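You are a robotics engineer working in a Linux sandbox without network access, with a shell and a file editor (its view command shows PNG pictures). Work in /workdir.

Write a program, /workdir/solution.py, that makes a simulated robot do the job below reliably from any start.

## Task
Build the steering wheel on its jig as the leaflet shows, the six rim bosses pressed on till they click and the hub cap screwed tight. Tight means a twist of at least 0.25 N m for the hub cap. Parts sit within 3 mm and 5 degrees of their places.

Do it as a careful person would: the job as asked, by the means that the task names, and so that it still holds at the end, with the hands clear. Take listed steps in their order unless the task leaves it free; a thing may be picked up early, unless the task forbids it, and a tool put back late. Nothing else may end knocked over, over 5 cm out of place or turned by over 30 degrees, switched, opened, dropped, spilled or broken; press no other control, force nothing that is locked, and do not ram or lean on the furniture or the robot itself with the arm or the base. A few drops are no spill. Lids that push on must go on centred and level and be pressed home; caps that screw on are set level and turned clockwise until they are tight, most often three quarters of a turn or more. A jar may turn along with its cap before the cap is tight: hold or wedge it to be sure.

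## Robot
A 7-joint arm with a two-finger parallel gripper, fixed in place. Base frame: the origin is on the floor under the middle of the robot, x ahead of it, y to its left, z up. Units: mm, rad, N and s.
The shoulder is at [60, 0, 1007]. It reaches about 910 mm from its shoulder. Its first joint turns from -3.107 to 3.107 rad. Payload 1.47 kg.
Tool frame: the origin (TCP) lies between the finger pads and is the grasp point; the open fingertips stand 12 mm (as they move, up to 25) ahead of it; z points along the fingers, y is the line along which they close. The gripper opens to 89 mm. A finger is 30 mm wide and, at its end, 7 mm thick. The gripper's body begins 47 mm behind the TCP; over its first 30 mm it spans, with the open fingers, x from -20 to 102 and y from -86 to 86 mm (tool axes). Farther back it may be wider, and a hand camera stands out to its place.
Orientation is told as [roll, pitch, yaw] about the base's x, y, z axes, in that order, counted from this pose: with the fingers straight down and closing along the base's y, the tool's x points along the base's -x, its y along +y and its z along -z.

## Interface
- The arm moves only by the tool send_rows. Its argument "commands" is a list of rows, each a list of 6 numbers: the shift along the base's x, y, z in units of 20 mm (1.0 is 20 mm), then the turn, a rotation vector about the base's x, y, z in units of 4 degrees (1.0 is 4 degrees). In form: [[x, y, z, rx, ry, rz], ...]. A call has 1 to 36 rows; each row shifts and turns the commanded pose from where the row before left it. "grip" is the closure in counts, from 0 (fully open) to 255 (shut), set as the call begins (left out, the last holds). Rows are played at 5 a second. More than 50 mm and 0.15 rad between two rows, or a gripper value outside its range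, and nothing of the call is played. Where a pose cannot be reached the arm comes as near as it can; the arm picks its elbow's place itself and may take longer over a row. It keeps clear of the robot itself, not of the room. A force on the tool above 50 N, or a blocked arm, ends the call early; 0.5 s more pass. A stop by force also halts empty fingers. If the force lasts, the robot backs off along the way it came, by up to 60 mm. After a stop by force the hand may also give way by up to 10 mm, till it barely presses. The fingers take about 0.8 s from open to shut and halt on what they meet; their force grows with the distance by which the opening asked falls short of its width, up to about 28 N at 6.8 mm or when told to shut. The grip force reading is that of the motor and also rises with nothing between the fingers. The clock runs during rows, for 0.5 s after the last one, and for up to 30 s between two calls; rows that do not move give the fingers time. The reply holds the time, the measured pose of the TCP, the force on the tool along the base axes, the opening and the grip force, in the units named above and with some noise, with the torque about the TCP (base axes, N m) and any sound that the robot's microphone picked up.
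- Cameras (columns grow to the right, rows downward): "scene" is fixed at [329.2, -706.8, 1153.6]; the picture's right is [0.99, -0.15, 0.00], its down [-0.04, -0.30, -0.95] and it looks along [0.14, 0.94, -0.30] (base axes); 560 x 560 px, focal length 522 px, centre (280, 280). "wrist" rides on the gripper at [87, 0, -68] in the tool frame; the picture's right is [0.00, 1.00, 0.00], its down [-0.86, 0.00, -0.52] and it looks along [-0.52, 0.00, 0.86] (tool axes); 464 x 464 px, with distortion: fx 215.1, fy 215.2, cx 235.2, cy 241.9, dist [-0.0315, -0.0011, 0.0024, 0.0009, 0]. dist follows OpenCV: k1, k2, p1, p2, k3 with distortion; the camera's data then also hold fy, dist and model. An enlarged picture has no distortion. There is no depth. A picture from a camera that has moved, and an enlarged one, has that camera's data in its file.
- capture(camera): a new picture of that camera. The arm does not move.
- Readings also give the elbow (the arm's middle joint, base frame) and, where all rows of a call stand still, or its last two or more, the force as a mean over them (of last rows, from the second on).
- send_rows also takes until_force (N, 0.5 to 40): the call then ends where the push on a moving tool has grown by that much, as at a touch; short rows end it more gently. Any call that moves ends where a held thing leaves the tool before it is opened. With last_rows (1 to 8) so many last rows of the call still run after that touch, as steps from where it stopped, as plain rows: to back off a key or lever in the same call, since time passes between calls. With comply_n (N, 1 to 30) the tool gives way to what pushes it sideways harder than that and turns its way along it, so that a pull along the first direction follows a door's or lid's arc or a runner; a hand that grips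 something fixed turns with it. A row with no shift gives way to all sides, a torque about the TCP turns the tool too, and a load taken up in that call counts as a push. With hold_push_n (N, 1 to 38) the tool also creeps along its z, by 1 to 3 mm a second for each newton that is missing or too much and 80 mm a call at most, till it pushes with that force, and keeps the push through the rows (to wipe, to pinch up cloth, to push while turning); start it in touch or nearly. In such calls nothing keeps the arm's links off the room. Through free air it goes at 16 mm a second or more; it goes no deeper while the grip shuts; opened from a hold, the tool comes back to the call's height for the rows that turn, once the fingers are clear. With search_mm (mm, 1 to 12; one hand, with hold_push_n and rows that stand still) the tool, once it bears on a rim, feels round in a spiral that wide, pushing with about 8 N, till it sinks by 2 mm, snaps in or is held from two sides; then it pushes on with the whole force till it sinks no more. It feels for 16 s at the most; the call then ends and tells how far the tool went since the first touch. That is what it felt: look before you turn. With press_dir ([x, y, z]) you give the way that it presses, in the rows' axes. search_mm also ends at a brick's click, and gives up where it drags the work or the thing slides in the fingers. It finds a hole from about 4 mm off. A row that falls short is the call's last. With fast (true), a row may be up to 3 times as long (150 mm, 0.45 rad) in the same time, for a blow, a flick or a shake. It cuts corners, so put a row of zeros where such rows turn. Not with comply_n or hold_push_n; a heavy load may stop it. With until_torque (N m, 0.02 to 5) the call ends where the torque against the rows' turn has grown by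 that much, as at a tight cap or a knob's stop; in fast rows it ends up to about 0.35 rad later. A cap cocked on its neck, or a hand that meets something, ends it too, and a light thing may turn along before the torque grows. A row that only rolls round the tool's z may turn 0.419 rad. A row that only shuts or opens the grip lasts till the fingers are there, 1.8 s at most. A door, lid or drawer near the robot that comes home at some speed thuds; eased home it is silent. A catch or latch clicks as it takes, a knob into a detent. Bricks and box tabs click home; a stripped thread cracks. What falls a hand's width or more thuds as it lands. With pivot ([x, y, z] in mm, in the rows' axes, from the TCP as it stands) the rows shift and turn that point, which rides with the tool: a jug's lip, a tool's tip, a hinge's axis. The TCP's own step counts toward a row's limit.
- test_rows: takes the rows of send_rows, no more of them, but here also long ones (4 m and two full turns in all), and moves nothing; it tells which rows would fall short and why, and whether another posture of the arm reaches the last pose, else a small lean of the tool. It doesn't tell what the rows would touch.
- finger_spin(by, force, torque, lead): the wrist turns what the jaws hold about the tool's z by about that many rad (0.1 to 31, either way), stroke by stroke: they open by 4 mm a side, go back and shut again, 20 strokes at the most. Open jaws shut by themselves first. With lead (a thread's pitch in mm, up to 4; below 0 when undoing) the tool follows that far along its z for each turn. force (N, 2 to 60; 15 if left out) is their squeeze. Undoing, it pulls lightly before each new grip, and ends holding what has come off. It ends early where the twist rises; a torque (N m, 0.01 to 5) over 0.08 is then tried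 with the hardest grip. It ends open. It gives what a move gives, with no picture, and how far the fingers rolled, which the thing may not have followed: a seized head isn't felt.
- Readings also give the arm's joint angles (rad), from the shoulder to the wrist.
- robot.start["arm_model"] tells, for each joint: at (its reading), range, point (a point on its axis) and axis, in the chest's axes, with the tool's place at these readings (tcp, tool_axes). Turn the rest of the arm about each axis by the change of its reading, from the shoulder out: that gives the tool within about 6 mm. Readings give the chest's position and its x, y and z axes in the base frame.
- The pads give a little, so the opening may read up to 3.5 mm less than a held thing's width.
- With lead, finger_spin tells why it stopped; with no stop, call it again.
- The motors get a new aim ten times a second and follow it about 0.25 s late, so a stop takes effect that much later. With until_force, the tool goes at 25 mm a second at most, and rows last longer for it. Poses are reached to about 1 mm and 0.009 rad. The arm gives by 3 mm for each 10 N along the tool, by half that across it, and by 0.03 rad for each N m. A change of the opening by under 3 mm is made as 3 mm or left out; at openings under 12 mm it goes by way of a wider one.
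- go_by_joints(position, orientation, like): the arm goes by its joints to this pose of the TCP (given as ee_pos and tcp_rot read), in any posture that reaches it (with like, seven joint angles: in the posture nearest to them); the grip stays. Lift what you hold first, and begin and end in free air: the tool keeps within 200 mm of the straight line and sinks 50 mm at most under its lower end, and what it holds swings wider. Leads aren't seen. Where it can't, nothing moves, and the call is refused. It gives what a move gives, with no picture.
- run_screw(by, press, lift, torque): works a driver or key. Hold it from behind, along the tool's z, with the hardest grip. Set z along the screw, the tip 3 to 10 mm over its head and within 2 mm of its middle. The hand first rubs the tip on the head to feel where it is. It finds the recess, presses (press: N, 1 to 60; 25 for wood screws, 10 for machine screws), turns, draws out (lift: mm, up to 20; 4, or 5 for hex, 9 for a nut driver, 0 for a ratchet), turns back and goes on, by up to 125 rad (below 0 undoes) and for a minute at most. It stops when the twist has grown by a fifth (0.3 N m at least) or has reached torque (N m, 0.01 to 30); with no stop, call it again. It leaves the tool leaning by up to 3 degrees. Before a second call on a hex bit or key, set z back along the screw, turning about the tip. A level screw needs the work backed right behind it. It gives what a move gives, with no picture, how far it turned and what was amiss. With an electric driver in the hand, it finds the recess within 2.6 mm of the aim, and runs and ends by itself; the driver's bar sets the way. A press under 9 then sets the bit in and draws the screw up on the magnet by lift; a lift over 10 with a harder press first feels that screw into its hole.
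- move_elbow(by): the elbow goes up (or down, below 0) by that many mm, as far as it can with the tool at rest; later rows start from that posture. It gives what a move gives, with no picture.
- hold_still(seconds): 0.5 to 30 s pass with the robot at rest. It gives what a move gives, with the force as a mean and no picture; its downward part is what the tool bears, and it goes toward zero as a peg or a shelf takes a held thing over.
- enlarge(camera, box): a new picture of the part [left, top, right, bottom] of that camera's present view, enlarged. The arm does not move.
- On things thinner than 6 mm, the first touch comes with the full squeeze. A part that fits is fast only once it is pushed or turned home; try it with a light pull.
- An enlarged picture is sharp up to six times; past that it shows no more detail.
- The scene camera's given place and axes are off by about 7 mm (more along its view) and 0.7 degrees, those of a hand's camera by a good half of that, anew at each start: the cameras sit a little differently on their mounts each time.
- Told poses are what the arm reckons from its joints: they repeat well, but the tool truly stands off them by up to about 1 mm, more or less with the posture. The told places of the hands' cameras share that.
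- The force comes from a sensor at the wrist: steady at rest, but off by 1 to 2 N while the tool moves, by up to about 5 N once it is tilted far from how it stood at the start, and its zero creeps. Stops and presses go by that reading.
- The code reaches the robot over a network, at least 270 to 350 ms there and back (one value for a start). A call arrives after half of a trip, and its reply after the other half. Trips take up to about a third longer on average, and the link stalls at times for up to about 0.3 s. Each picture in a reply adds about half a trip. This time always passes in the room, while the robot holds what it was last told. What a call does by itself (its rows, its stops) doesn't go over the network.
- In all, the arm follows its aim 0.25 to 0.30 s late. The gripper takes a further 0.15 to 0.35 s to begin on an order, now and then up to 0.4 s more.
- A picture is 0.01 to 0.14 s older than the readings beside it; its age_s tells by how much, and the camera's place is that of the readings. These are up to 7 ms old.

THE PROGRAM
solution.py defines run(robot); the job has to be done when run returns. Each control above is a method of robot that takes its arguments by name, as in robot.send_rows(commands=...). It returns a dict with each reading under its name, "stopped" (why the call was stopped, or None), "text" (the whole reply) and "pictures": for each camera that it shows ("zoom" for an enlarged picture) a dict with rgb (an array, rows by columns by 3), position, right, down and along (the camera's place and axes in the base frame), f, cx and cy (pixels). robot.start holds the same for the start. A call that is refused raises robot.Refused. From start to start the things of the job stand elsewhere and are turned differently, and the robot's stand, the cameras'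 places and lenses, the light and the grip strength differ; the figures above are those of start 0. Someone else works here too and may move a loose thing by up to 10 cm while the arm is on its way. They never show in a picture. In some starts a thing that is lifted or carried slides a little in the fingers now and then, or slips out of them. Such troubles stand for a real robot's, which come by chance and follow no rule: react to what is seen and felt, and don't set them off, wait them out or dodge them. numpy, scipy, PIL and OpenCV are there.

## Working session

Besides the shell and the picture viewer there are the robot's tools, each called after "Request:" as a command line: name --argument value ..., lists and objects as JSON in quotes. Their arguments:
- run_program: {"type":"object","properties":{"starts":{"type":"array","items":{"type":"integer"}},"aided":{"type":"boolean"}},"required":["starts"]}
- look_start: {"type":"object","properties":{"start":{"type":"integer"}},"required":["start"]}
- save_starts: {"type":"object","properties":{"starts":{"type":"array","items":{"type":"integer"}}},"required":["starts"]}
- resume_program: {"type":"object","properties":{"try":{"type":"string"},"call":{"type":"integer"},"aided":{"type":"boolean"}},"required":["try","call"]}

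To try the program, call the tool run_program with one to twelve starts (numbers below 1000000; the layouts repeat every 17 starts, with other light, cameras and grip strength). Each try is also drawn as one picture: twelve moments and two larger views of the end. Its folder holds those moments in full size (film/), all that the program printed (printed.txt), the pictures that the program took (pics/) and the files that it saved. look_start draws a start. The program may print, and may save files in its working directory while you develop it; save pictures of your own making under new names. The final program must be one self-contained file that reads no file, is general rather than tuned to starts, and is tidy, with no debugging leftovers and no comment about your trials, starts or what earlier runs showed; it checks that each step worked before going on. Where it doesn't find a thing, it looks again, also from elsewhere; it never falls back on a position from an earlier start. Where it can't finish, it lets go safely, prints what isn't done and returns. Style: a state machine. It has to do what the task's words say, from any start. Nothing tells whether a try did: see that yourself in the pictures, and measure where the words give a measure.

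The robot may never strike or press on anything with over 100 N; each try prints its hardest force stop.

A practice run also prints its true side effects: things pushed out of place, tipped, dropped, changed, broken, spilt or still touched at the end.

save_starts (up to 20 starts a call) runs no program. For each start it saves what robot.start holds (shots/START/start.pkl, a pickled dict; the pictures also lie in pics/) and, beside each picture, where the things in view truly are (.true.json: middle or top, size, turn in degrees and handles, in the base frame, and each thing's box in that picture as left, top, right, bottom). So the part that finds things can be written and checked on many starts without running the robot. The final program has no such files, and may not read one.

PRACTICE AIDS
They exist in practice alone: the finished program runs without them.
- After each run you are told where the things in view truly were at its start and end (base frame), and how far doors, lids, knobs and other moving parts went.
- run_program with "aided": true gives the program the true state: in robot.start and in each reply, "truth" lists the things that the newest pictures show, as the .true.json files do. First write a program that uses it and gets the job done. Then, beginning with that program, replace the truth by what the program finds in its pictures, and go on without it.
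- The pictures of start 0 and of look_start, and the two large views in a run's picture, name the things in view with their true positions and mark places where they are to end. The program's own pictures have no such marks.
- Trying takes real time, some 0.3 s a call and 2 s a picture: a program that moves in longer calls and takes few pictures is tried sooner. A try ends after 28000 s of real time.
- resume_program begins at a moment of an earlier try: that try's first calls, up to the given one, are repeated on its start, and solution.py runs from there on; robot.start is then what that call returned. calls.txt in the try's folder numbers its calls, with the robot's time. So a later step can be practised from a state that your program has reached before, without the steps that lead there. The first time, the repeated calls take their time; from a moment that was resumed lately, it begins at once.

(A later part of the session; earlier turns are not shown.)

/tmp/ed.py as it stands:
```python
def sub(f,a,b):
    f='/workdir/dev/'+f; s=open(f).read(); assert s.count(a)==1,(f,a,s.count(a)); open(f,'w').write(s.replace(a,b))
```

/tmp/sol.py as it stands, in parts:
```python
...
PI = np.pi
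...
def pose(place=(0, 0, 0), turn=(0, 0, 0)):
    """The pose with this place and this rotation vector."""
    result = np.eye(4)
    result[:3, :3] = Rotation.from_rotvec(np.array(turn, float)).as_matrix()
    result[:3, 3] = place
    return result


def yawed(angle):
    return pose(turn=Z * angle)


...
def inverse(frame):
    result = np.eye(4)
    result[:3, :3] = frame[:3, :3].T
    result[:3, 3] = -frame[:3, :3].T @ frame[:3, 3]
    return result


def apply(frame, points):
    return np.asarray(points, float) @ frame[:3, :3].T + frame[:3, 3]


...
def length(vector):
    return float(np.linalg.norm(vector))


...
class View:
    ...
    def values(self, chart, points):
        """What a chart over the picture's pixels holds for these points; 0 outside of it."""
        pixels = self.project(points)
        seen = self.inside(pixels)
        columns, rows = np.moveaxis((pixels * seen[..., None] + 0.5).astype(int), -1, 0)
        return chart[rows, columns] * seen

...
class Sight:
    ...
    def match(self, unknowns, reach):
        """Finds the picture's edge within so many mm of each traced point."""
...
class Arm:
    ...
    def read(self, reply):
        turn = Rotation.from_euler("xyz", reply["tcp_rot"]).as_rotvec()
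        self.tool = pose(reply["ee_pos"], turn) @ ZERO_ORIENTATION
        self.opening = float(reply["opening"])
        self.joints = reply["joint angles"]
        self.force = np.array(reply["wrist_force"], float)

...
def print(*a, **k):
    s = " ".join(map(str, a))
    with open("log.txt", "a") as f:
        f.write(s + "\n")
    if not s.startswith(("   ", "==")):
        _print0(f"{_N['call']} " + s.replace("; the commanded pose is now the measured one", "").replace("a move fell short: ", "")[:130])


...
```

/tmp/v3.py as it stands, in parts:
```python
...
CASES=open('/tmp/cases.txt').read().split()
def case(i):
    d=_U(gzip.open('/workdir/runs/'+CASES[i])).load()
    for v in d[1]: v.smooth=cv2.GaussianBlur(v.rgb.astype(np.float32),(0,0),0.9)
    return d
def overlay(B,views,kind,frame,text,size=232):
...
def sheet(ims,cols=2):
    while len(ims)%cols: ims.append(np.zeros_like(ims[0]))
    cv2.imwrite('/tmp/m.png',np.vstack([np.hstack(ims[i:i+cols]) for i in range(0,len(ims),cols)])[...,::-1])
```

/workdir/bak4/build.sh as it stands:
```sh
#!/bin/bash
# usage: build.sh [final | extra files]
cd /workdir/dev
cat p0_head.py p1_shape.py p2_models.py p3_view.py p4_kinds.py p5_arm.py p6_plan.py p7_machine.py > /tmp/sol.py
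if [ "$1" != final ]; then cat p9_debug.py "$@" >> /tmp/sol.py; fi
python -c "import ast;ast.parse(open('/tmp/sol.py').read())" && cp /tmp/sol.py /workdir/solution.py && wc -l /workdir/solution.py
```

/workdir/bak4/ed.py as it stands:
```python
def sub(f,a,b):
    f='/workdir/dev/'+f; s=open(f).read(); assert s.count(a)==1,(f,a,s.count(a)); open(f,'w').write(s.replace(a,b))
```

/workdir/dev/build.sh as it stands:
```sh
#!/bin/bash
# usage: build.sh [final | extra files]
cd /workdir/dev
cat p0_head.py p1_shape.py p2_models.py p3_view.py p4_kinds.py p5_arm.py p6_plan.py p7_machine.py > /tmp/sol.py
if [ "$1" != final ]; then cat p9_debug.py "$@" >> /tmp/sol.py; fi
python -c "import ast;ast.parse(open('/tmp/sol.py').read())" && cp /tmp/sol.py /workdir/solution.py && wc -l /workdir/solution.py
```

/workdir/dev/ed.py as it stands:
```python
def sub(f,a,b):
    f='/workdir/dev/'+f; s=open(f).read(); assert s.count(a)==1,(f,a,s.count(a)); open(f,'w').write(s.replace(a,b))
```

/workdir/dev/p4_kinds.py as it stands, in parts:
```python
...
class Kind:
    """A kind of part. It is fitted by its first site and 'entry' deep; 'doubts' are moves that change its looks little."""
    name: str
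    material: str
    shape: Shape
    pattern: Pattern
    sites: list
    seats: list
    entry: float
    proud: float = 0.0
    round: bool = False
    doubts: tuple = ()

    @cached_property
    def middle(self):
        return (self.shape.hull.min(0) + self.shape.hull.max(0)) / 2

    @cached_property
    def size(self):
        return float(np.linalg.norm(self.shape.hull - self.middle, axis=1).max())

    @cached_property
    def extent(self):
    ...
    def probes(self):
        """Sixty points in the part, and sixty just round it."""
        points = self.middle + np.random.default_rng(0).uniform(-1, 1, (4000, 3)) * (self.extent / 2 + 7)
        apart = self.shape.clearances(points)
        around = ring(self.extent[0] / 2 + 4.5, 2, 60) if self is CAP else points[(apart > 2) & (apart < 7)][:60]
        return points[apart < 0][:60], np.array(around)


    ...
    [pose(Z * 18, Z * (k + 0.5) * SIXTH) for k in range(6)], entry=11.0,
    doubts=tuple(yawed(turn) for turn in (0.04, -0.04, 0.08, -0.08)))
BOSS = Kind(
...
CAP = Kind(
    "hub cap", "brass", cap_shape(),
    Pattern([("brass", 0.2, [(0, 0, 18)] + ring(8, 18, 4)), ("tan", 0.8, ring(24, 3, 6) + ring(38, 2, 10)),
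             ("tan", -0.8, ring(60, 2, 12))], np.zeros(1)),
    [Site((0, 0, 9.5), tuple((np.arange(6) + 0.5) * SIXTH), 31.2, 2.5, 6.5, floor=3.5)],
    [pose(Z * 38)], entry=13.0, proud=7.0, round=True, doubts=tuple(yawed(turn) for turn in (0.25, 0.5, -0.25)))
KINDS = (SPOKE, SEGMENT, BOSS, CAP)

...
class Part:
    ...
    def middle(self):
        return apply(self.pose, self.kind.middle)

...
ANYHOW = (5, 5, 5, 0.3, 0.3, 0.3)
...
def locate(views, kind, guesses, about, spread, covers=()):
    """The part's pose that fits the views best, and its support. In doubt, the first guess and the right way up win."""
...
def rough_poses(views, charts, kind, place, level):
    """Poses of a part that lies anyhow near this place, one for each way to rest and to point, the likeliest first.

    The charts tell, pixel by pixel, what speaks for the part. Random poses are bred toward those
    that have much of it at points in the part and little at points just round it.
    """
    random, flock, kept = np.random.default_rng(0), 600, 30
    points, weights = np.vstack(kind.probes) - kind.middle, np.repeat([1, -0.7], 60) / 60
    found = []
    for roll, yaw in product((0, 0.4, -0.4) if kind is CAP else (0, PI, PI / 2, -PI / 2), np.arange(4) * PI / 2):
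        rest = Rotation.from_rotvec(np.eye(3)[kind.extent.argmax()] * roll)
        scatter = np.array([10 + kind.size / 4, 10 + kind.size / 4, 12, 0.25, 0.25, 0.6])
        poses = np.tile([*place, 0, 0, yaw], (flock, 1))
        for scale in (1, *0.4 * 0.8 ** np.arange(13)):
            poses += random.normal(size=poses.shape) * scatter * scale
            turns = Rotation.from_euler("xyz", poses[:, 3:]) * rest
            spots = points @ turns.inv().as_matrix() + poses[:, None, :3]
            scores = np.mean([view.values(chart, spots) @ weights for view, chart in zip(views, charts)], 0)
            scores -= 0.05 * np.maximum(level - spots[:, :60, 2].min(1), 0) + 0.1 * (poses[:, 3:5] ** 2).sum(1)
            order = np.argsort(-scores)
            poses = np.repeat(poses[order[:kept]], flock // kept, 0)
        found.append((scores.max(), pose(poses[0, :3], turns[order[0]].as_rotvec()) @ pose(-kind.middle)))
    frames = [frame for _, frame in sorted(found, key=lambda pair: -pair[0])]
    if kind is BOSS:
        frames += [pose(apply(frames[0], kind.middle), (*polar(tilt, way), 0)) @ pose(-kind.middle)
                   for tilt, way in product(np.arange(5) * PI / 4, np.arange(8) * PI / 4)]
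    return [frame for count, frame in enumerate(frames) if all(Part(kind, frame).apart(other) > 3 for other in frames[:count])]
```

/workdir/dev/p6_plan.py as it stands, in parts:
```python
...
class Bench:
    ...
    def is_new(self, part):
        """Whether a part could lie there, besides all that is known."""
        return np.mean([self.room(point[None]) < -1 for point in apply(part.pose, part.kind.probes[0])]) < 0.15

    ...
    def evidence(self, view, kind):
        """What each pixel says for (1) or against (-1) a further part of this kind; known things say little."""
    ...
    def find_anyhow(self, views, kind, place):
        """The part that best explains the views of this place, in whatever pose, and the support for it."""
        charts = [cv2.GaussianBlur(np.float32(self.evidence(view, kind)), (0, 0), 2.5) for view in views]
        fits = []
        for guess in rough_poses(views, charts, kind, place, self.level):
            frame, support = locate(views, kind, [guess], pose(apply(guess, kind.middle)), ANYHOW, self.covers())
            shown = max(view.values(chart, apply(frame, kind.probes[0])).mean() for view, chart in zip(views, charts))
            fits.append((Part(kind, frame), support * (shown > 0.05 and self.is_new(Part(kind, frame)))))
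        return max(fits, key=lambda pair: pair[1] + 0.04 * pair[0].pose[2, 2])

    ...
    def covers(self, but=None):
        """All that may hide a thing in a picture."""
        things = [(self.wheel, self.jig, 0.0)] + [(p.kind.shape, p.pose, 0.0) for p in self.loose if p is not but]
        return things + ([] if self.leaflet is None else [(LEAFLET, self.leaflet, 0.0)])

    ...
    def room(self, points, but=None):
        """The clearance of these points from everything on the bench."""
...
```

```bash
cd /workdir/dev; ./build.sh final; cat /tmp/v4.py; cat /tmp/cases.txt | head -70; cat p9_debug.py
```

```text
1951 /workdir/solution.py
exec(open('/tmp/v3.py').read())
ims=[]; _l=locate
def locate(*a):
    r=_l(*a); out.append((r[1],r[0][2,2])); return r
show=sys.argv[1].split(',')
for i in map(int,sys.argv[2:]):
    B,views,kind,place=case(i); t=time.time(); out=[]
    p,s=B.find_anyhow(views,kind,place)
    print(i,kind.name[-5:],'%.0fs n%d'%(time.time()-t,len(out)),'%.2f'%s,'|',' '.join('%.2f/%+.1f'%o for o in sorted(set((round(a,2),round(b,1)) for a,b in out))[::-1][:4]))
    if str(i) in show and p: ims.append(overlay(B,views,kind,p.pose,str(i)))
if ims: sheet(ims)
021_start13/seek0131.pk
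021_start13/seek0137.pk
022_start10/seek0170.pk
024_start0/seek0075.pk
024_start0/seek0081.pk
024_start0/seek0181.pk
024_start0/seek0187.pk
024_start0/seek0193.pk
024_start0/seek0201.pk
024_start0/seek0207.pk
024_start0/seek0288.pk
024_start0/seek0382.pk
024_start0/seek0621.pk
024_start0/seek0650.pk
024_start0/seek0667.pk
024_start0/seek0684.pk
024_start0/seek0712.pk
024_start1/seek0137.pk
024_start1/seek0155.pk
024_start1/seek0170.pk
024_start2/seek0256.pk
024_start2/seek0500.pk
024_start2/seek0522.pk
024_start2/seek0559.pk
024_start2/seek0565.pk
024_start2/seek0579.pk
024_start2/seek0592.pk
024_start2/seek0598.pk
024_start2/seek0623.pk
024_start2/seek0629.pk
024_start2/seek0657.pk
024_start2/seek0663.pk
024_start3/seek0093.pk
024_start3/seek0099.pk
024_start3/seek0175.pk
024_start3/seek0181.pk
024_start3/seek0242.pk
024_start3/seek0250.pk
024_start3/seek0256.pk
024_start3/seek0262.pk
024_start3/seek0268.pk
024_start3/seek0276.pk
024_start4/seek0111.pk
024_start4/seek0136.pk
024_start4/seek0182.pk
024_start4/seek0198.pk
024_start5/seek0067.pk
024_start5/seek0073.pk
029_start42/seek0762.pk
029_start42/seek0786.pk
029_start42/seek0800.pk
029_start42/seek0820.pk
029_start42/seek0830.pk
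029_start42/seek0846.pk
029_start42/seek0862.pk
029_start42/seek0872.pk
029_start42/seek0878.pk
029_start42/seek0894.pk
029_start42/seek0903.pk


# ================================================================ DEVELOPMENT HOOKS
import sys as _sys, time as _time, pickle as _pickle, traceback as _tb
np.set_printoptions(suppress=True, precision=2, linewidth=200)
_N = {"call": 0, "fit": 0, "t0": _time.time(), "clock": 0, "state": ""}
_call0, _refine0, _fit0 = Arm.call, refine, fit
_LAST = {}
_print0 = print


def print(*a, **k):
    s = " ".join(map(str, a))
    with open("log.txt", "a") as f:
        f.write(s + "\n")
    if not s.startswith(("   ", "==")):
        _print0(f"{_N['call']} " + s.replace("; the commanded pose is now the measured one", "").replace("a move fell short: ", "")[:130])


def _call(self, name, **k):
    r = _call0(self, name, **k)
    _N["call"] += 1
    _N["clock"] = r.get("clock", _N["clock"])
    if name not in ("enlarge", "capture"):
        opts = {a: b for a, b in k.items() if a not in ("commands", "like", "orientation", "position")}
        extra = [l for l in r["text"].split("\n") if not l.startswith(("chest", "elbow", "joint", "clock", "ee_pos", "tcp_rot", "wrist_force", "moment", "opening", "finger_force", "mean force"))]
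        print(f"   #{_N['call']} t{_N['clock']:.0f} {name[:5]} {len(k.get('commands', []))} {opts} p{np.array(r['ee_pos'])} F{np.array(r['wrist_force'])} Mz{r['moment'][2]} op{r['opening']} q{np.round(r['joint angles'], 1)} az{azimuth_of(apply(self.tool, -Z * 247)):.1f} {' | '.join(extra)[:400].replace('the force on the tool changed by as much as was asked; the commanded pose now lies on the row', 'TOUCH').replace("'s line, as far along as the tool got", "")}")
    return r


def _fit(sights, spread, reaches, start=None):
    x = _fit0(sights, spread, reaches, start)
    _LAST["s"], _LAST["x"] = sights, x
    if len(x) > 6:
        print("   calib", np.round(x, 4).tolist(), [round(s.support(x), 2) for s in sights])
    return x


def _draw(name, f, sup, x, sights, note=""):
    _N["fit"] += 1
    print(f"   fit{_N['fit']} {name} sup {sup:.2f} n{len(sights[0].points)} {note} at{f[:3, 3]} h{np.degrees(heading(f)):.0f} up{f[2, 2]:.3f}")
    ims = []
    for s in sights:
        im = np.clip((s.view.rgb / 255.0) ** 0.75 * 255, 0, 255).astype(np.uint8)
        if len(s.points):
            px, m = s.place(x)[0], abs(s.misses(x))
            for p, t, e, sc in zip(px, s.trust, m, s.scale):
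                cv2.circle(im, tuple(np.round(p * 16).astype(int).tolist()), 12, (0, 255, 0) if t > 0 and e < max(0.6, 1 / sc) else (255, 0, 255), -1, cv2.LINE_AA, 4)
        cv2.putText(im, f"{_N['fit']} {_N['state']} {sup:.2f}", (4, 16), 0, 0.55, (255, 255, 0), 2)
        ims.append(im)
    cv2.imwrite(f"fit{_N['fit']:04d}.jpg", np.hstack(ims)[..., ::-1])


def _refine(views, shape, frame, about, spread, reaches, covers):
    f, sup = _refine0(views, shape, frame, about, spread, reaches, covers)
    x = _LAST["x"]
    if any(k.shape is shape for k in KINDS):
        _LAST.setdefault("tries", []).append((f, sup, x, _LAST["s"]))
    else:
        _draw("wheel", f, sup, x, _LAST["s"], f"d{x[:3]} r{np.degrees(x[3:])}")
    return f, sup


_locate0 = locate


def locate(views, kind, guesses, about, spread, covers=()):
    _LAST["tries"] = []
    f, sup = _locate0(views, kind, guesses, about, spread, covers)
    i = next(i for i, t in enumerate(_LAST["tries"]) if t[0] is f)
    d = inverse(about) @ f @ inverse(guesses[0]) @ about
    _draw(kind.name.split()[-1], f, sup, *_LAST["tries"][i][2:], f"try{i}/{len(_LAST['tries'])} d{d[:3, 3]} r{np.degrees(turn_between(np.eye(4), d))}")
    return f, sup


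_move0 = Arm.move


def _move(self, *a, **k):
    _move0(self, *a, **k)


Arm.call, refine, fit, Arm.move = _call, _refine, _fit, _move


class _P(_pickle.Pickler):
    def persistent_id(self, o):
        if isinstance(o, Kind):
            return ("kind", KINDS.index(o))
        if o is _LAST.get("robot"):
            return ("robot", 0)
        if isinstance(o, type) and o.__name__ in ("Part", "Grasp", "Seat", "Bench", "Arm", "View", "Shape", "Site"):
            return ("class", o.__name__)
        if isinstance(o, State):
            return ("state", o.name)

    def reducer_override(self, o):
        if type(o).__name__ in ("Part", "Grasp", "Seat", "Bench", "Arm", "View", "Shape", "Site"):
            return object.__new__, (type(o),), o.__dict__
        return NotImplemented


class _U(_pickle.Unpickler):
    def persistent_load(self, p):
        return {"kind": lambda: KINDS[p[1]], "robot": lambda: _LAST["robot"], "class": lambda: globals()[p[1]], "state": lambda: State[p[1]]}[p[0]]()


def _save(self, name):
    import gzip
    _LAST["robot"] = self.arm.robot
    lens = self.arm.lens
    lens.rgb, lens.smooth = np.zeros_like(lens.rgb), None
    lens.__dict__.pop("classes", None)
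    with gzip.open(f"ck{_N['call']:04d}_{name}.pk", "wb", 1) as f:
        _P(f).dump((self.__dict__, _N["call"], _N["fit"]))


def _resume(robot, path):
    import gzip
    _LAST["robot"] = robot
    b = Builder.__new__(Builder)
    try:
        b.__init__(type("R", (), {"start": _pickle.load(open("/workdir/shots/0/start.pkl", "rb"))}))
    except Exception:
        _tb.print_exc(file=_sys.stdout)
    d, _N["call"], _N["fit"] = _U(gzip.open(path)).load()
    for key in ("arm", "bench"):
        for a, v in getattr(b, key).__dict__.items():
            d[key].__dict__.setdefault(a, v)
    b.__dict__.update(d)
    return b, State[path.split("_")[-1][:-3].upper()]


def _wrap_state(name):
    inner = getattr(Builder, name)

    def outer(self):
        _N["state"] = name
        g = self.grasp
        info = ""
        if name == "look":
            info = f"{g.part.kind.name} at {g.part.middle} r{radius_of(g.part.middle):.0f} fetch {self.fetching} lean {np.degrees(lean(g.tool)):.0f} twist {station_of(g.tool)[3]:.2f} open {g.opening} site {apply(inverse(g.part.pose) @ g.tool, Z * fingertip(g.site.width))}"
        if name == "insert":
            info = f"seat {self.seat.index} twist {station_of(self.arm.tool)[3]:.2f}"
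        if name in ("choose", "grip", "carry", "insert", "press", "tighten", "park", "recover", "check", "inspect"):
            _save(self, name)
        print(f"== {name} real {_time.time() - _N['t0']:.0f} {info}")
        try:
            return inner(self)
        except Setback:
            raise
        except Exception:
            _tb.print_exc(file=_sys.stdout)
            raise
    setattr(Builder, name, outer)


for _s in State:
    if _s is not State.DONE:
        _wrap_state(_s.name.lower())


_lower0, _find0 = Builder.lower, Bench.find_anyhow


def _lower(self, *a):
    gap = _lower0(self, *a)
    print(f"   gap {gap:.1f}")
    return gap


def _find(self, views, kind, place):
    import gzip
    for v in views:
        v.__dict__.pop("classes", None)
    sm = [v.smooth for v in views]
    for v in views:
        v.smooth = None
    with gzip.open(f"seek{_N['call']:04d}.pk", "wb", 1) as f:
        _P(f).dump((self, views, kind, place))
    for v, s in zip(views, sm):
        v.smooth = s
    part, support = _find0(self, views, kind, place)
    print("   " * int(support < 0.45 or (part.pose[2, 2] > 0.99 and part.middle[2] - self.level < 15)) + f"SEEK {kind.name[-5:]} {support:.2f}", "" if part is None else f"up {part.pose[2, 2]:.1f} z {part.middle[2] - self.level:.0f} rjig {length((part.middle - self.jig[:3, 3])[:2]):.0f}")
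    return part, support


Builder.lower, Bench.find_anyhow = _lower, _find
```

```bash
cd /workdir/dev; cat /tmp/v3.py; (OMP_NUM_THREADS=1 timeout 560 python /tmp/v4.py x $(seq 0 2 58) > /tmp/b0.txt 2>&1 &) ; OMP_NUM_THREADS=1 timeout 560 python /tmp/v4.py x $(seq 1 2 57) > /tmp/b1.txt 2>&1; sleep 10; sort -n /tmp/b0.txt /tmp/b1.txt
```

```text
import sys,glob,os,time,pickle
src=open('/workdir/solution.py').read()
exec(src)
dbg=open('/workdir/dev/p9_debug.py').read()
_pickle=pickle; _LAST={'robot':None}
exec(dbg[dbg.index('class _U('):dbg.index('def _save')])
np.set_printoptions(suppress=True,precision=2,linewidth=200)
import gzip
CASES=open('/tmp/cases.txt').read().split()
def case(i):
    d=_U(gzip.open('/workdir/runs/'+CASES[i])).load()
    for v in d[1]: v.smooth=cv2.GaussianBlur(v.rgb.astype(np.float32),(0,0),0.9)
    return d
def overlay(B,views,kind,frame,text,size=232):
    ims=[]
    for v in views:
        s=Sight(v,kind.shape,lambda x:inverse(v.camera)@frame,[v.hand,*B.covers()]); s.trace(0); s.match(0,0.8)
        im=np.clip((v.rgb/255.)**0.75*255,0,255).astype(np.uint8)
        px=v.project(apply(frame,kind.shape.hull)); c=(px.min(0)+px.max(0))/2; h=np.ptp(px,axis=0).max()*0.6+5
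        k=size/(2*h); im=cv2.warpAffine(im,np.array([[k,0,size/2-k*c[0]],[0,k,size/2-k*c[1]]]),(size,size))
        if len(s.points):
            for p,t,e,sc in zip(s.place(0)[0],s.trust,abs(s.misses(0)),s.scale):
                cv2.circle(im,tuple(np.round(((p-c)*k+size/2)*16).astype(int).tolist()),10,(0,255,0) if t>0 and e<max(.6,1/sc) else (255,0,255),-1,cv2.LINE_AA,4)
        cv2.putText(im,text+' %.2f'%s.support(0),(2,14),0,0.5,(255,255,0),1); ims.append(im); text=''
    return np.hstack((ims+[np.zeros_like(ims[0])]*2)[:3])
def sheet(ims,cols=2):
    while len(ims)%cols: ims.append(np.zeros_like(ims[0]))
    cv2.imwrite('/tmp/m.png',np.vstack([np.hstack(ims[i:i+cols]) for i in range(0,len(ims),cols)])[...,::-1])
0 spoke 8s n10 0.79 | 0.79/+1.0 0.59/-1.0 0.55/-1.0 0.52/-0.6
1 spoke 9s n11 0.74 | 0.74/+1.0 0.56/-1.0 0.50/-0.8 0.41/-0.4
2 spoke 6s n15 0.18 | 0.18/+0.9 0.14/+0.0 0.14/-0.1 0.12/+1.0
3 spoke 9s n12 0.71 | 0.71/+1.0 0.56/-1.0 0.48/-0.7 0.43/-0.2
4 spoke 8s n11 0.76 | 0.76/+1.0 0.45/-0.7 0.44/-0.8 0.33/-0.2
5 spoke 7s n13 0.16 | 0.16/-0.1 0.14/+0.3 0.14/-0.1 0.13/+0.2
6 spoke 7s n13 0.14 | 0.16/-0.2 0.16/-0.9 0.15/-0.2 0.14/+0.4
7 spoke 9s n12 0.45 | 0.45/+1.0 0.41/-0.4 0.41/-0.9 0.36/+0.9
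8 gment 8s n10 0.79 | 0.79/+1.0 0.49/-0.9 0.31/-0.4 0.29/+0.6
9 gment 6s n8 0.78 | 0.78/+1.0 0.55/-1.0 0.24/-0.9 0.21/-0.0
10 gment 8s n10 0.75 | 0.75/+0.8 0.54/-0.9 0.45/-0.8 0.28/+0.9
11 gment 7s n12 0.78 | 0.78/+1.0 0.35/-1.0 0.29/-1.0 0.28/-0.5
12 b cap 7s n7 0.00 | 0.79/+0.9 0.78/+0.9 0.76/+0.9 0.15/+0.9
13 b cap 7s n8 0.00 | 0.78/+0.9 0.77/+0.9 0.76/+0.9 0.72/+0.9
14 b cap 5s n5 0.20 | 0.84/+0.9 0.20/+0.9 0.18/+0.9 0.17/+0.9
15 b cap 7s n8 0.00 | 0.80/+0.9 0.79/+0.9 0.73/+0.9 0.22/+0.9
16 b cap 6s n7 0.00 | 0.80/+0.9 0.79/+0.9 0.74/+0.9 0.73/+0.9
17 spoke 10s n12 0.78 | 0.78/+1.0 0.63/-1.0 0.52/+0.1 0.52/-0.1
18 spoke 5s n16 0.00 | 0.31/-0.9 0.27/-0.2 0.27/-0.4 0.26/+0.2
19 spoke 9s n12 0.81 | 0.81/+1.0 0.65/-1.0 0.64/-1.0 0.57/+0.0
20 gment 7s n11 0.79 | 0.79/+1.0 0.53/-0.9 0.29/-0.4 0.26/+0.6
21  boss 11s n37 0.81 | 0.81/-1.0 0.76/-1.0 0.75/-1.0 0.74/-1.0
22  boss 11s n38 0.76 | 0.76/-1.0 0.75/-1.0 0.74/-1.0 0.73/-1.0
23  boss 11s n38 0.68 | 0.68/-1.0 0.67/-1.0 0.66/-1.0 0.64/-1.0
24  boss 11s n36 0.79 | 0.79/+0.9 0.77/+0.9 0.76/+0.9 0.75/+0.9
25  boss 11s n37 0.81 | 0.81/+0.9 0.79/+0.9 0.78/+0.9 0.75/+0.9
26  boss 7s n41 0.65 | 0.65/+1.0 0.65/+0.9 0.64/+0.9 0.59/+0.9
27  boss 12s n38 0.77 | 0.77/-1.0 0.76/-1.0 0.75/-1.0 0.74/-1.0
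28  boss 11s n39 0.79 | 0.79/-1.0 0.77/-1.0 0.76/-1.0 0.75/-1.0
29  boss 12s n35 0.77 | 0.77/+0.9 0.76/+0.9 0.75/+0.9 0.74/+0.9
30  boss 7s n39 0.84 | 0.84/-0.9 0.62/+0.9 0.60/+0.9 0.59/-0.3
31  boss 11s n37 0.83 | 0.83/-1.0 0.81/-1.0 0.79/-1.0 0.78/-1.0
32 spoke 9s n13 0.74 | 0.74/+1.0 0.72/+1.0 0.56/-1.0 0.39/-0.3
33 spoke 9s n12 0.77 | 0.77/+1.0 0.54/-1.0 0.50/+0.1 0.44/-0.5
34 spoke 9s n11 0.77 | 0.77/+0.9 0.50/-0.4 0.40/-0.1 0.35/-1.0
35 gment 8s n9 0.74 | 0.74/+1.0 0.73/+1.0 0.50/-1.0 0.26/+0.0
36 spoke 8s n15 0.14 | 0.15/-0.7 0.14/+1.0 0.13/+1.0 0.13/+0.4
37 spoke 7s n15 0.18 | 0.23/-0.6 0.21/-0.5 0.21/-0.7 0.20/-0.1
38 spoke 9s n15 0.77 | 0.77/+1.0 0.43/-1.0 0.38/-0.1 0.37/-1.0
39 spoke 10s n14 0.76 | 0.76/+1.0 0.56/-1.0 0.48/-0.1 0.47/+0.1
40 gment 6s n8 0.74 | 0.74/+1.0 0.46/-0.9 0.26/-0.4 0.25/+0.6
41 gment 8s n10 0.76 | 0.76/+1.0 0.50/-1.0 0.27/+0.0 0.26/-0.3
42 spoke 9s n11 0.83 | 0.83/+1.0 0.65/-1.0 0.57/-0.1 0.51/+0.3
43 spoke 9s n11 0.82 | 0.82/+1.0 0.65/-1.0 0.64/-1.0 0.56/-0.1
44 spoke 9s n11 0.81 | 0.81/-1.0 0.48/-0.6 0.46/+0.1 0.44/-0.2
45 spoke 10s n12 0.78 | 0.78/-1.0 0.46/+1.0 0.46/-0.6 0.45/-0.2
46 spoke 10s n13 0.82 | 0.82/+1.0 0.64/-1.0 0.52/-0.2 0.49/+0.1
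47 spoke 9s n11 0.83 | 0.83/+1.0 0.62/-1.0 0.50/-0.2 0.44/-0.4
48 b cap 5s n5 0.81 | 0.81/+1.0 0.80/+1.0 0.75/+1.0 0.31/+0.9
49 b cap 6s n5 0.81 | 0.81/+1.0 0.80/+1.0 0.79/+1.0 0.31/+0.9
50 b cap 8s n10 0.83 | 0.83/+1.0 0.82/+1.0 0.80/+1.0 0.77/+1.0
51 b cap 6s n10 0.80 | 0.80/+1.0 0.23/+0.9 0.21/+0.9 0.20/+0.9
52 b cap 4s n3 0.82 | 0.82/+1.0 0.23/+0.9 0.21/+0.9
53 b cap 5s n9 0.23 | 0.23/+0.9 0.22/+1.0 0.20/+1.0 0.19/+0.9
54 b cap 4s n2 0.80 | 0.80/+1.0 0.79/+1.0
55 b cap 6s n6 0.85 | 0.85/+1.0 0.84/+1.0 0.31/+0.8
56 b cap 4s n9 0.26 | 0.26/+0.9 0.24/+0.9 0.23/+0.9 0.21/+0.8
57 b cap 5s n8 0.78 | 0.78/+1.0 0.33/+0.9 0.32/+0.9 0.19/+0.9
58 b cap 5s n8 0.78 | 0.78/+1.0 0.25/+0.9 0.24/+0.9 0.21/+1.0
```

```bash
cd /workdir/dev; cat > /tmp/v5.py <<'E'
exec(open('/tmp/v3.py').read())
ims=[]
for i in map(int,sys.argv[1:]):
    B,views,kind,place=case(i)
    charts = [cv2.GaussianBlur(np.float32(B.evidence(view, kind)), (0, 0), 2.5) for view in views]
    fits=[]
    for guess in rough_poses(views, charts, kind, place, B.level):
        frame, support = locate(views, kind, [guess], pose(apply(guess, kind.middle)), ANYHOW, B.covers())
        shown = [view.values(chart, apply(frame, kind.probes[0])).mean() for view, chart in zip(views, charts)]
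        ov=np.mean([B.room(point[None]) < -1 for point in apply(frame, kind.probes[0])])
        fits.append((support,frame,shown,ov,guess))
    s,f,sh,ov,g=max(fits,key=lambda x:x[0])
    print(i,'%.2f'%s,np.array(sh),ov,apply(inverse(B.jig),f[:3,3]),f[2,2], 'place',apply(inverse(B.jig),place), [ (p.kind.name,apply(inverse(B.jig),p.middle)) for p in B.loose])
    for x in fits[:4]: print('    guess',apply(inverse(B.jig),x[4][:3,3]),'%.2f'%x[4][2,2],'%.2f'%x[0])
    ims.append(overlay(B,views,kind,f,str(i)))
sheet(ims)
E
python /tmp/v5.py 12 14 53 56
```

```text
12 0.79 [-0.17 -0.16 -0.31] 0.0 [ 108.98 -138.6    21.44] 0.8856467533128056 place [ 112.49 -135.6    20.  ] []
    guess [ 106.71 -133.82   20.1 ] 0.95 0.79
    guess [ 107.51 -134.68   20.39] 0.93 0.79
    guess [ 105.69 -134.53   20.41] 0.91 0.79
    guess [ 106.58 -132.91   19.27] 0.95 0.79
14 0.84 [-0.1  -0.15 -0.13] 0.0 [ 108.98 -138.47   21.67] 0.8845040222785898 place [  98.8  -151.13   20.  ] []
    guess [ 106.57 -134.1    20.3 ] 0.95 0.84
    guess [ 104.49 -132.75   18.06] 0.97 0.84
    guess [ 104.86 -129.16   14.92] 0.93 0.17
    guess [ 103.31 -128.86   13.62] 0.97 0.20
53 0.23 [0.61 0.55 0.51] 0.11666666666666667 [12.77 87.08 26.62] 0.9023987533947746 place [ 32.21 142.92  20.  ] []
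    guess [18.   85.92 21.58] 0.93 0.18
    guess [16.72 87.85 24.48] 0.92 0.14
    guess [17.19 83.65 21.05] 0.92 0.17
    guess [16.73 89.54 27.12] 0.93 0.23
56 0.26 [0.49 0.43 0.33] 0.11666666666666667 [ 25.08 110.62  36.38] 0.8861553005651259 place [ 50.02 167.74  20.  ] []
    guess [ 34.35 101.87  32.54] 0.84 0.15
    guess [ 33.76 106.3   34.01] 0.91 0.18
    guess [ 32.1  100.08  31.86] 0.89 0.15
    guess [ 25.46 107.73  33.54] 0.94 0.26
```

View /tmp/m.png

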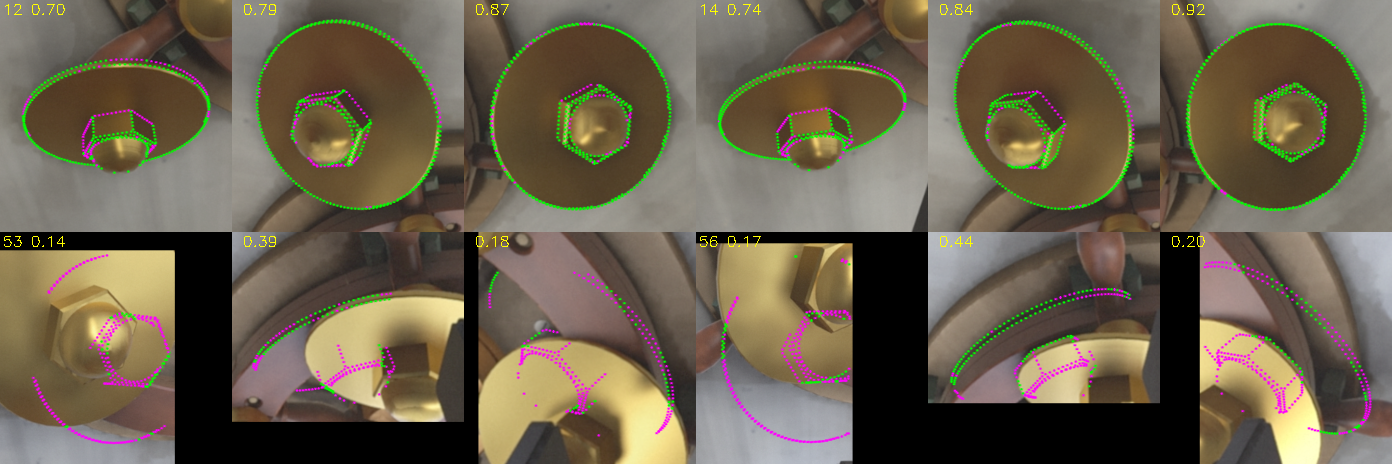

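```bash
cd /workdir/dev; python - <<'E'
from ed import sub
sub('p6_plan.py','''            fits.append((Part(kind, frame), support * (shown > 0.05 and self.is_new(Part(kind, frame)))))''','''            credible = (shown > 0.05 or kind is CAP) and self.is_new(Part(kind, frame))     # the cap mirrors all colours
            fits.append((Part(kind, frame), support * credible))''')
E
./build.sh final; cd ../runs; ls 037_*/seek* | wc -l; ls 037_*/seek* >> /tmp/cases.txt; cd ../dev; wc -l /tmp/cases.txt; for s in 100 101 102 103 104 105 106 107; do grep -h -c SEEK ../runs/037_start$s/log.txt; done
```

```text
1952 /workdir/solution.py
245
304 /tmp/cases.txt
26
7
106
10
17
51
12
16
```

```bash
cd /workdir/dev; cat > /tmp/v6.py <<'E'
exec(open('/tmp/v3.py').read())
import re
for i in map(int,sys.argv[1:]):
    B,views,kind,place=case(i)
    d=os.path.dirname(CASES[i]); k=sorted(glob.glob('/workdir/runs/'+d+'/seek*.pk')).index('/workdir/runs/'+CASES[i])
    old=[l.strip() for l in open('/workdir/runs/'+d+'/log.txt') if re.match(r'\s*SEEK (spoke|gment| boss|b cap)',l)]
    p,s=B.find_anyhow(views,kind,place)
    print(i,CASES[i][9:],'new %.2f up %.1f z %.0f r %.0f'%(s,p.pose[2,2],p.middle[2]-B.level,length((p.middle-B.jig[:3,3])[:2])),'| old',old[k][5:] if k<len(old) else '?',flush=True)
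E
export OMP_NUM_THREADS=1; (python /tmp/v6.py $(seq 59 2 303) > /tmp/b0.txt 2>&1 &) ; python /tmp/v6.py $(seq 60 2 302) > /tmp/b1.txt 2>&1; sleep 20; echo done
```

```text
Still running in the background as job /tmp/bash_jobs.1000/d714bb451d3e (pid 8363).
```

```bash
pgrep -f v6.py; sort -n /tmp/b0.txt /tmp/b1.txt | wc -l; sort -n /tmp/b0.txt /tmp/b1.txt | python -c "
import sys
n=same=0
for l in sys.stdin:
    t=l.split()
    try:
        new=float(t[3]); old=float(t[t.index('old')+2]) if t[t.index('old')+1]!='b' else float(t[t.index('old')+3])
    except Exception as e:
        print('?',l.strip()); continue
    n+=1
    if (new>=0.65)==(old>=0.65): same+=1
    else: print(l.strip())
print(n,same)"
```

```text
245
88 101/seek0569.pk new 0.81 up 1.0 z 58 r 60 | old b cap 0.26 up 0.9 z 30 rjig 76
92 102/seek0210.pk new 0.90 up 0.3 z 24 r 141 | old gment 0.35 up 0.6 z 35 rjig 141
95 102/seek0279.pk new 0.88 up 0.3 z 24 r 141 | old gment 0.29 up 1.0 z 23 rjig 139
105 102/seek0515.pk new 0.76 up 0.0 z 25 r 144 | old gment 0.30 up 0.1 z 38 rjig 157
108 102/seek0553.pk new 0.75 up 0.0 z 24 r 144 | old gment 0.27 up 0.9 z 28 rjig 147
113 102/seek0828.pk new 0.68 up -0.0 z 25 r 152 | old gment 0.35 up 0.1 z 37 rjig 164
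117 102/seek0871.pk new 0.67 up 0.0 z 24 r 152 | old gment 0.32 up -0.8 z 29 rjig 159
125 102/seek1024.pk new 0.65 up -0.0 z 24 r 151 | old gment 0.64 up -0.0 z 24 rjig 151
135 102/seek1181.pk new 0.31 up 1.0 z 47 r 121 | old gment 0.72 up 1.0 z 47 rjig 117
139 102/seek1269.pk new 0.74 up -0.0 z 22 r 172 | old gment 0.28 up 0.8 z 32 rjig 166
140 102/seek1290.pk new 0.69 up 0.0 z 24 r 161 | old gment 0.24 up 0.9 z 30 rjig 157
141 102/seek1301.pk new 0.73 up -0.0 z 24 r 161 | old gment 0.38 up -0.9 z 27 rjig 170
150 102/seek1504.pk new 0.85 up 0.5 z 45 r 84 | old gment 0.35 up 0.7 z 43 rjig 90
165 102/seek1825.pk new 0.78 up 0.0 z 18 r 342 | old gment 0.45 up 0.2 z 19 rjig 340
167 102/seek1845.pk new 0.21 up 0.1 z 21 r 255 | old gment 0.70 up -1.0 z 15 rjig 102
170 102/seek1875.pk new 0.66 up -0.5 z 49 r 85 | old gment 0.36 up 0.5 z 37 rjig 86
171 102/seek1885.pk new 0.78 up -0.0 z 18 r 342 | old gment 0.28 up 0.8 z 23 rjig 346
177 102/seek2008.pk new 0.00 up 1.0 z 30 r 109 | old gment 0.66 up 0.8 z 16 rjig 100
178 102/seek2014.pk new 0.00 up 1.0 z 27 r 104 | old gment 0.66 up 1.0 z 18 rjig 103
179 102/seek2044.pk new 0.78 up -0.0 z 18 r 342 | old gment 0.49 up -0.0 z 20 rjig 353
181 102/seek2071.pk new 0.77 up -0.0 z 18 r 342 | old gment 0.28 up 0.7 z 18 rjig 341
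190 102/seek2231.pk new 0.76 up -0.0 z 18 r 342 | old gment 0.22 up 0.9 z 17 rjig 347
193 102/seek2260.pk new 0.78 up -0.0 z 18 r 342 | old gment 0.39 up -0.0 z 18 rjig 343
225 105/seek0114.pk new 0.80 up 1.0 z 25 r 108 | old spoke 0.51 up 0.4 z 23 rjig 105
226 105/seek0135.pk new 0.25 up 0.2 z 21 r 506 | old spoke 0.82 up 1.0 z 13 rjig 500
236 105/seek0459.pk new 0.26 up 1.0 z 55 r 23 | old gment 0.68 up -1.0 z 23 rjig 104
237 105/seek0465.pk new 0.41 up -1.0 z 52 r 55 | old gment 0.89 up 1.0 z 48 rjig 40
238 105/seek0471.pk new 0.73 up 1.0 z 48 r 42 | old gment 0.54 up 1.0 z 48 rjig 55
239 105/seek0506.pk new 0.68 up 1.0 z 47 r 45 | old gment 0.27 up 1.0 z 55 rjig 49
248 105/seek0707.pk new 0.34 up 1.0 z 59 r 46 | old gment 0.86 up 1.0 z 47 rjig 41
250 105/seek0719.pk new 0.20 up -0.0 z 27 r 256 | old gment 0.65 up 0.9 z 18 rjig 104
251 105/seek0725.pk new 0.21 up 0.3 z 43 r 80 | old gment 0.70 up 1.0 z 28 rjig 104
254 105/seek0814.pk new 0.67 up 1.0 z 48 r 52 | old gment 0.57 up -1.0 z 56 rjig 45
255 105/seek0820.pk new 0.83 up 1.0 z 48 r 41 | old gment 0.32 up 1.0 z 54 rjig 62
256 105/seek0847.pk new 0.86 up 1.0 z 48 r 41 | old gment 0.51 up 1.0 z 51 rjig 43
258 105/seek0866.pk new 0.00 up 1.0 z 27 r 104 | old gment 0.72 up 1.0 z 27 rjig 104
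259 105/seek0924.pk new 0.63 up 1.0 z 48 r 57 | old gment 0.79 up 1.0 z 27 rjig 104
260 105/seek0948.pk new 0.36 up -0.9 z 26 r 54 | old gment 0.88 up 0.7 z 47 rjig 48
265 105/seek1061.pk new 0.70 up 0.7 z 48 r 48 | old gment 0.61 up -0.6 z 52 rjig 53
270 105/seek1153.pk new 0.31 up 0.8 z 36 r 54 | old gment 0.69 up 0.7 z 45 rjig 51
271 105/seek1159.pk new 0.26 up 0.9 z 26 r 79 | old gment 0.87 up 0.7 z 47 rjig 48
245 204
```

```bash
cd /workdir/dev; python /tmp/v5.py 226 237 260 271 2>&1 | cut -c1-250 | grep -v guess
```

```text
226 0.82 [0.41 0.33 0.45] 0.25 [ 389.11 -366.34   -0.3 ] 0.9999487907319377 place [ 344.92 -377.03   20.  ] [('hub cap', array([ -73.85, -233.1 ,   12.85])), ('rim segment', array([-60.71, 261.4 ,  10.  ])), ('rim segment', array([-239.28,   18.9 ,  
237 0.59 [0.18 0.16 0.19] 0.6666666666666666 [-0.74 -0.31 35.52] -0.9989413261638675 place [-26.6  100.11  23.47] [('hub cap', array([ -73.85, -233.1 ,   12.85])), ('rim boss', array([-199.73,  222.28,    6.  ])), ('rim boss', array([-242.06,  193.2 
260 0.36 [0.52 0.64 0.47] 0.1 [-46.86  27.36 -19.99] -0.8513552057857591 place [56.74 40.18 20.  ] [('hub cap', array([ -73.85, -233.1 ,   12.85])), ('rim boss', array([-199.73,  222.28,    6.  ])), ('rim boss', array([-242.06,  193.2 ,    6.  ])), (
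271 0.38 [0.6  0.67 0.53] 0.26666666666666666 [-41.74  37.06 -25.99] -0.8330384405567904 place [40.99 30.05 44.74] [('hub cap', array([ -73.85, -233.1 ,   12.85])), ('rim boss', array([-199.73,  222.28,    6.  ])), ('rim boss', array([-242.06,  193.2
```

View /tmp/m.png

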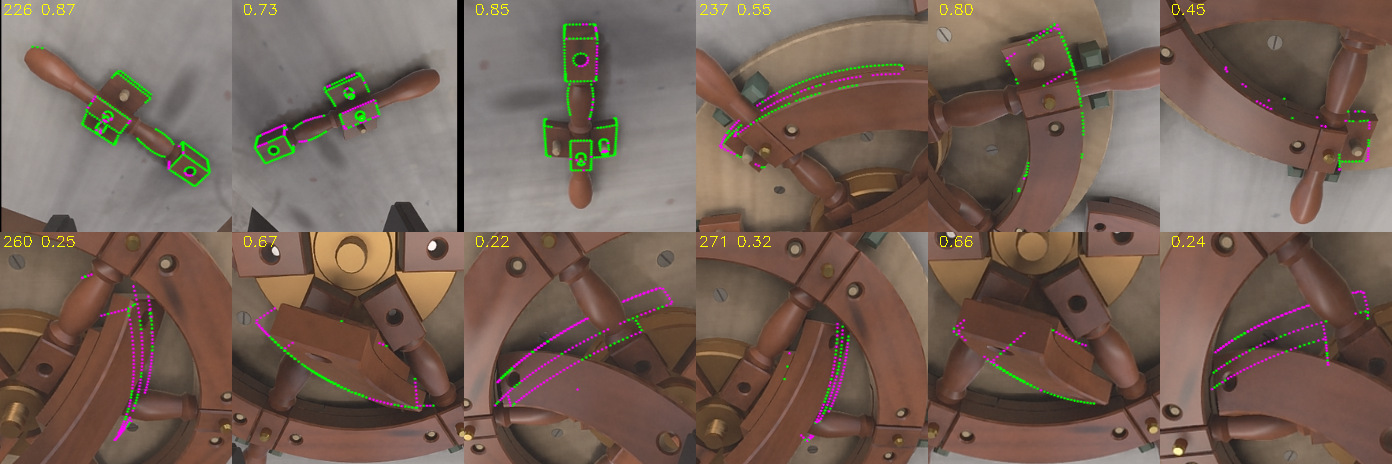

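```bash
cd /workdir/dev; python - <<'E'
from ed import sub
sub('p4_kinds.py','''    for roll, yaw in product((0, 0.4, -0.4) if kind is CAP else (0, PI, PI / 2, -PI / 2), np.arange(4) * PI / 2):''','''    for roll, yaw in product(kind.rolls, np.arange(4) * PI / 2):''')
sub('p4_kinds.py','''    doubts: tuple = ()

''','''    doubts: tuple = ()
    rolls: tuple = (0, PI, PI / 2, -PI / 2)

''')
sub('p4_kinds.py','''    doubts=tuple(yawed(turn) for turn in (0.04, -0.04, 0.08, -0.08)))''','''    doubts=tuple(yawed(turn) for turn in (0.04, -0.04, 0.08, -0.08)), rolls=tuple(np.arange(8) * PI / 4))''')
sub('p4_kinds.py','''    [pose(Z * 38)], entry=13.0, proud=7.0, round=True, doubts=tuple(yawed(turn) for turn in (0.25, 0.5, -0.25)))''','''    [pose(Z * 38)], entry=13.0, proud=7.0, round=True,
    doubts=tuple(yawed(turn) for turn in (0.25, 0.5, -0.25)), rolls=(0, 0.4, -0.4))''')
sub('p4_kinds.py','''    """A kind of part. It is fitted by its first site and 'entry' deep; 'doubts' are moves that change its looks little."""''','''    """A kind of part. It is held by its first site to be fitted, goes 'entry' deep onto its seat and then stands 'proud'.

    'doubts' are moves that change its looks little; 'rolls' are the ways in which it may lie after a fall.
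    """''')
E
./build.sh final; export OMP_NUM_THREADS=1; (python /tmp/v6.py 236 237 238 239 248 254 255 256 259 > /tmp/c0.txt 2>&1 &) ; time python /tmp/v6.py 260 265 270 271 92 113 125 150 170 135 > /tmp/c1.txt 2>&1; sleep 5; cat /tmp/c0.txt /tmp/c1.txt
```

```text
1957 /workdir/solution.py
236 105/seek0459.pk new 0.48 up -0.9 z 60 r 38 | old gment 0.68 up -1.0 z 23 rjig 104
237 105/seek0465.pk new 0.31 up -0.6 z 48 r 79 | old gment 0.89 up 1.0 z 48 rjig 40
238 105/seek0471.pk new 0.73 up 1.0 z 48 r 42 | old gment 0.54 up 1.0 z 48 rjig 55
239 105/seek0506.pk new 0.68 up 1.0 z 47 r 45 | old gment 0.27 up 1.0 z 55 rjig 49
248 105/seek0707.pk new 0.44 up -0.9 z 57 r 54 | old gment 0.86 up 1.0 z 47 rjig 41
254 105/seek0814.pk new 0.67 up 1.0 z 48 r 52 | old gment 0.57 up -1.0 z 56 rjig 45
255 105/seek0820.pk new 0.83 up 1.0 z 48 r 41 | old gment 0.32 up 1.0 z 54 rjig 62
256 105/seek0847.pk new 0.86 up 1.0 z 48 r 41 | old gment 0.51 up 1.0 z 51 rjig 43
259 105/seek0924.pk new 0.63 up 1.0 z 48 r 57 | old gment 0.79 up 1.0 z 27 rjig 104
260 105/seek0948.pk new 0.33 up 0.9 z 32 r 67 | old gment 0.88 up 0.7 z 47 rjig 48
265 105/seek1061.pk new 0.70 up 0.7 z 48 r 48 | old gment 0.61 up -0.6 z 52 rjig 53
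270 105/seek1153.pk new 0.65 up 0.7 z 39 r 59 | old gment 0.69 up 0.7 z 45 rjig 51
271 105/seek1159.pk new 0.87 up 0.7 z 47 r 48 | old gment 0.87 up 0.7 z 47 rjig 48
92 102/seek0210.pk new 0.89 up 0.3 z 24 r 141 | old gment 0.35 up 0.6 z 35 rjig 141
113 102/seek0828.pk new 0.68 up -0.0 z 25 r 152 | old gment 0.35 up 0.1 z 37 rjig 164
125 102/seek1024.pk new 0.65 up -0.0 z 24 r 151 | old gment 0.64 up -0.0 z 24 rjig 151
150 102/seek1504.pk new 0.85 up 0.5 z 45 r 84 | old gment 0.35 up 0.7 z 43 rjig 90
170 102/seek1875.pk new 0.66 up -0.5 z 49 r 85 | old gment 0.36 up 0.5 z 37 rjig 86
135 102/seek1181.pk new 0.32 up 1.0 z 43 r 126 | old gment 0.72 up 1.0 z 47 rjig 117
real	1m57.667s
user	1m56.708s
sys	0m0.052s
```

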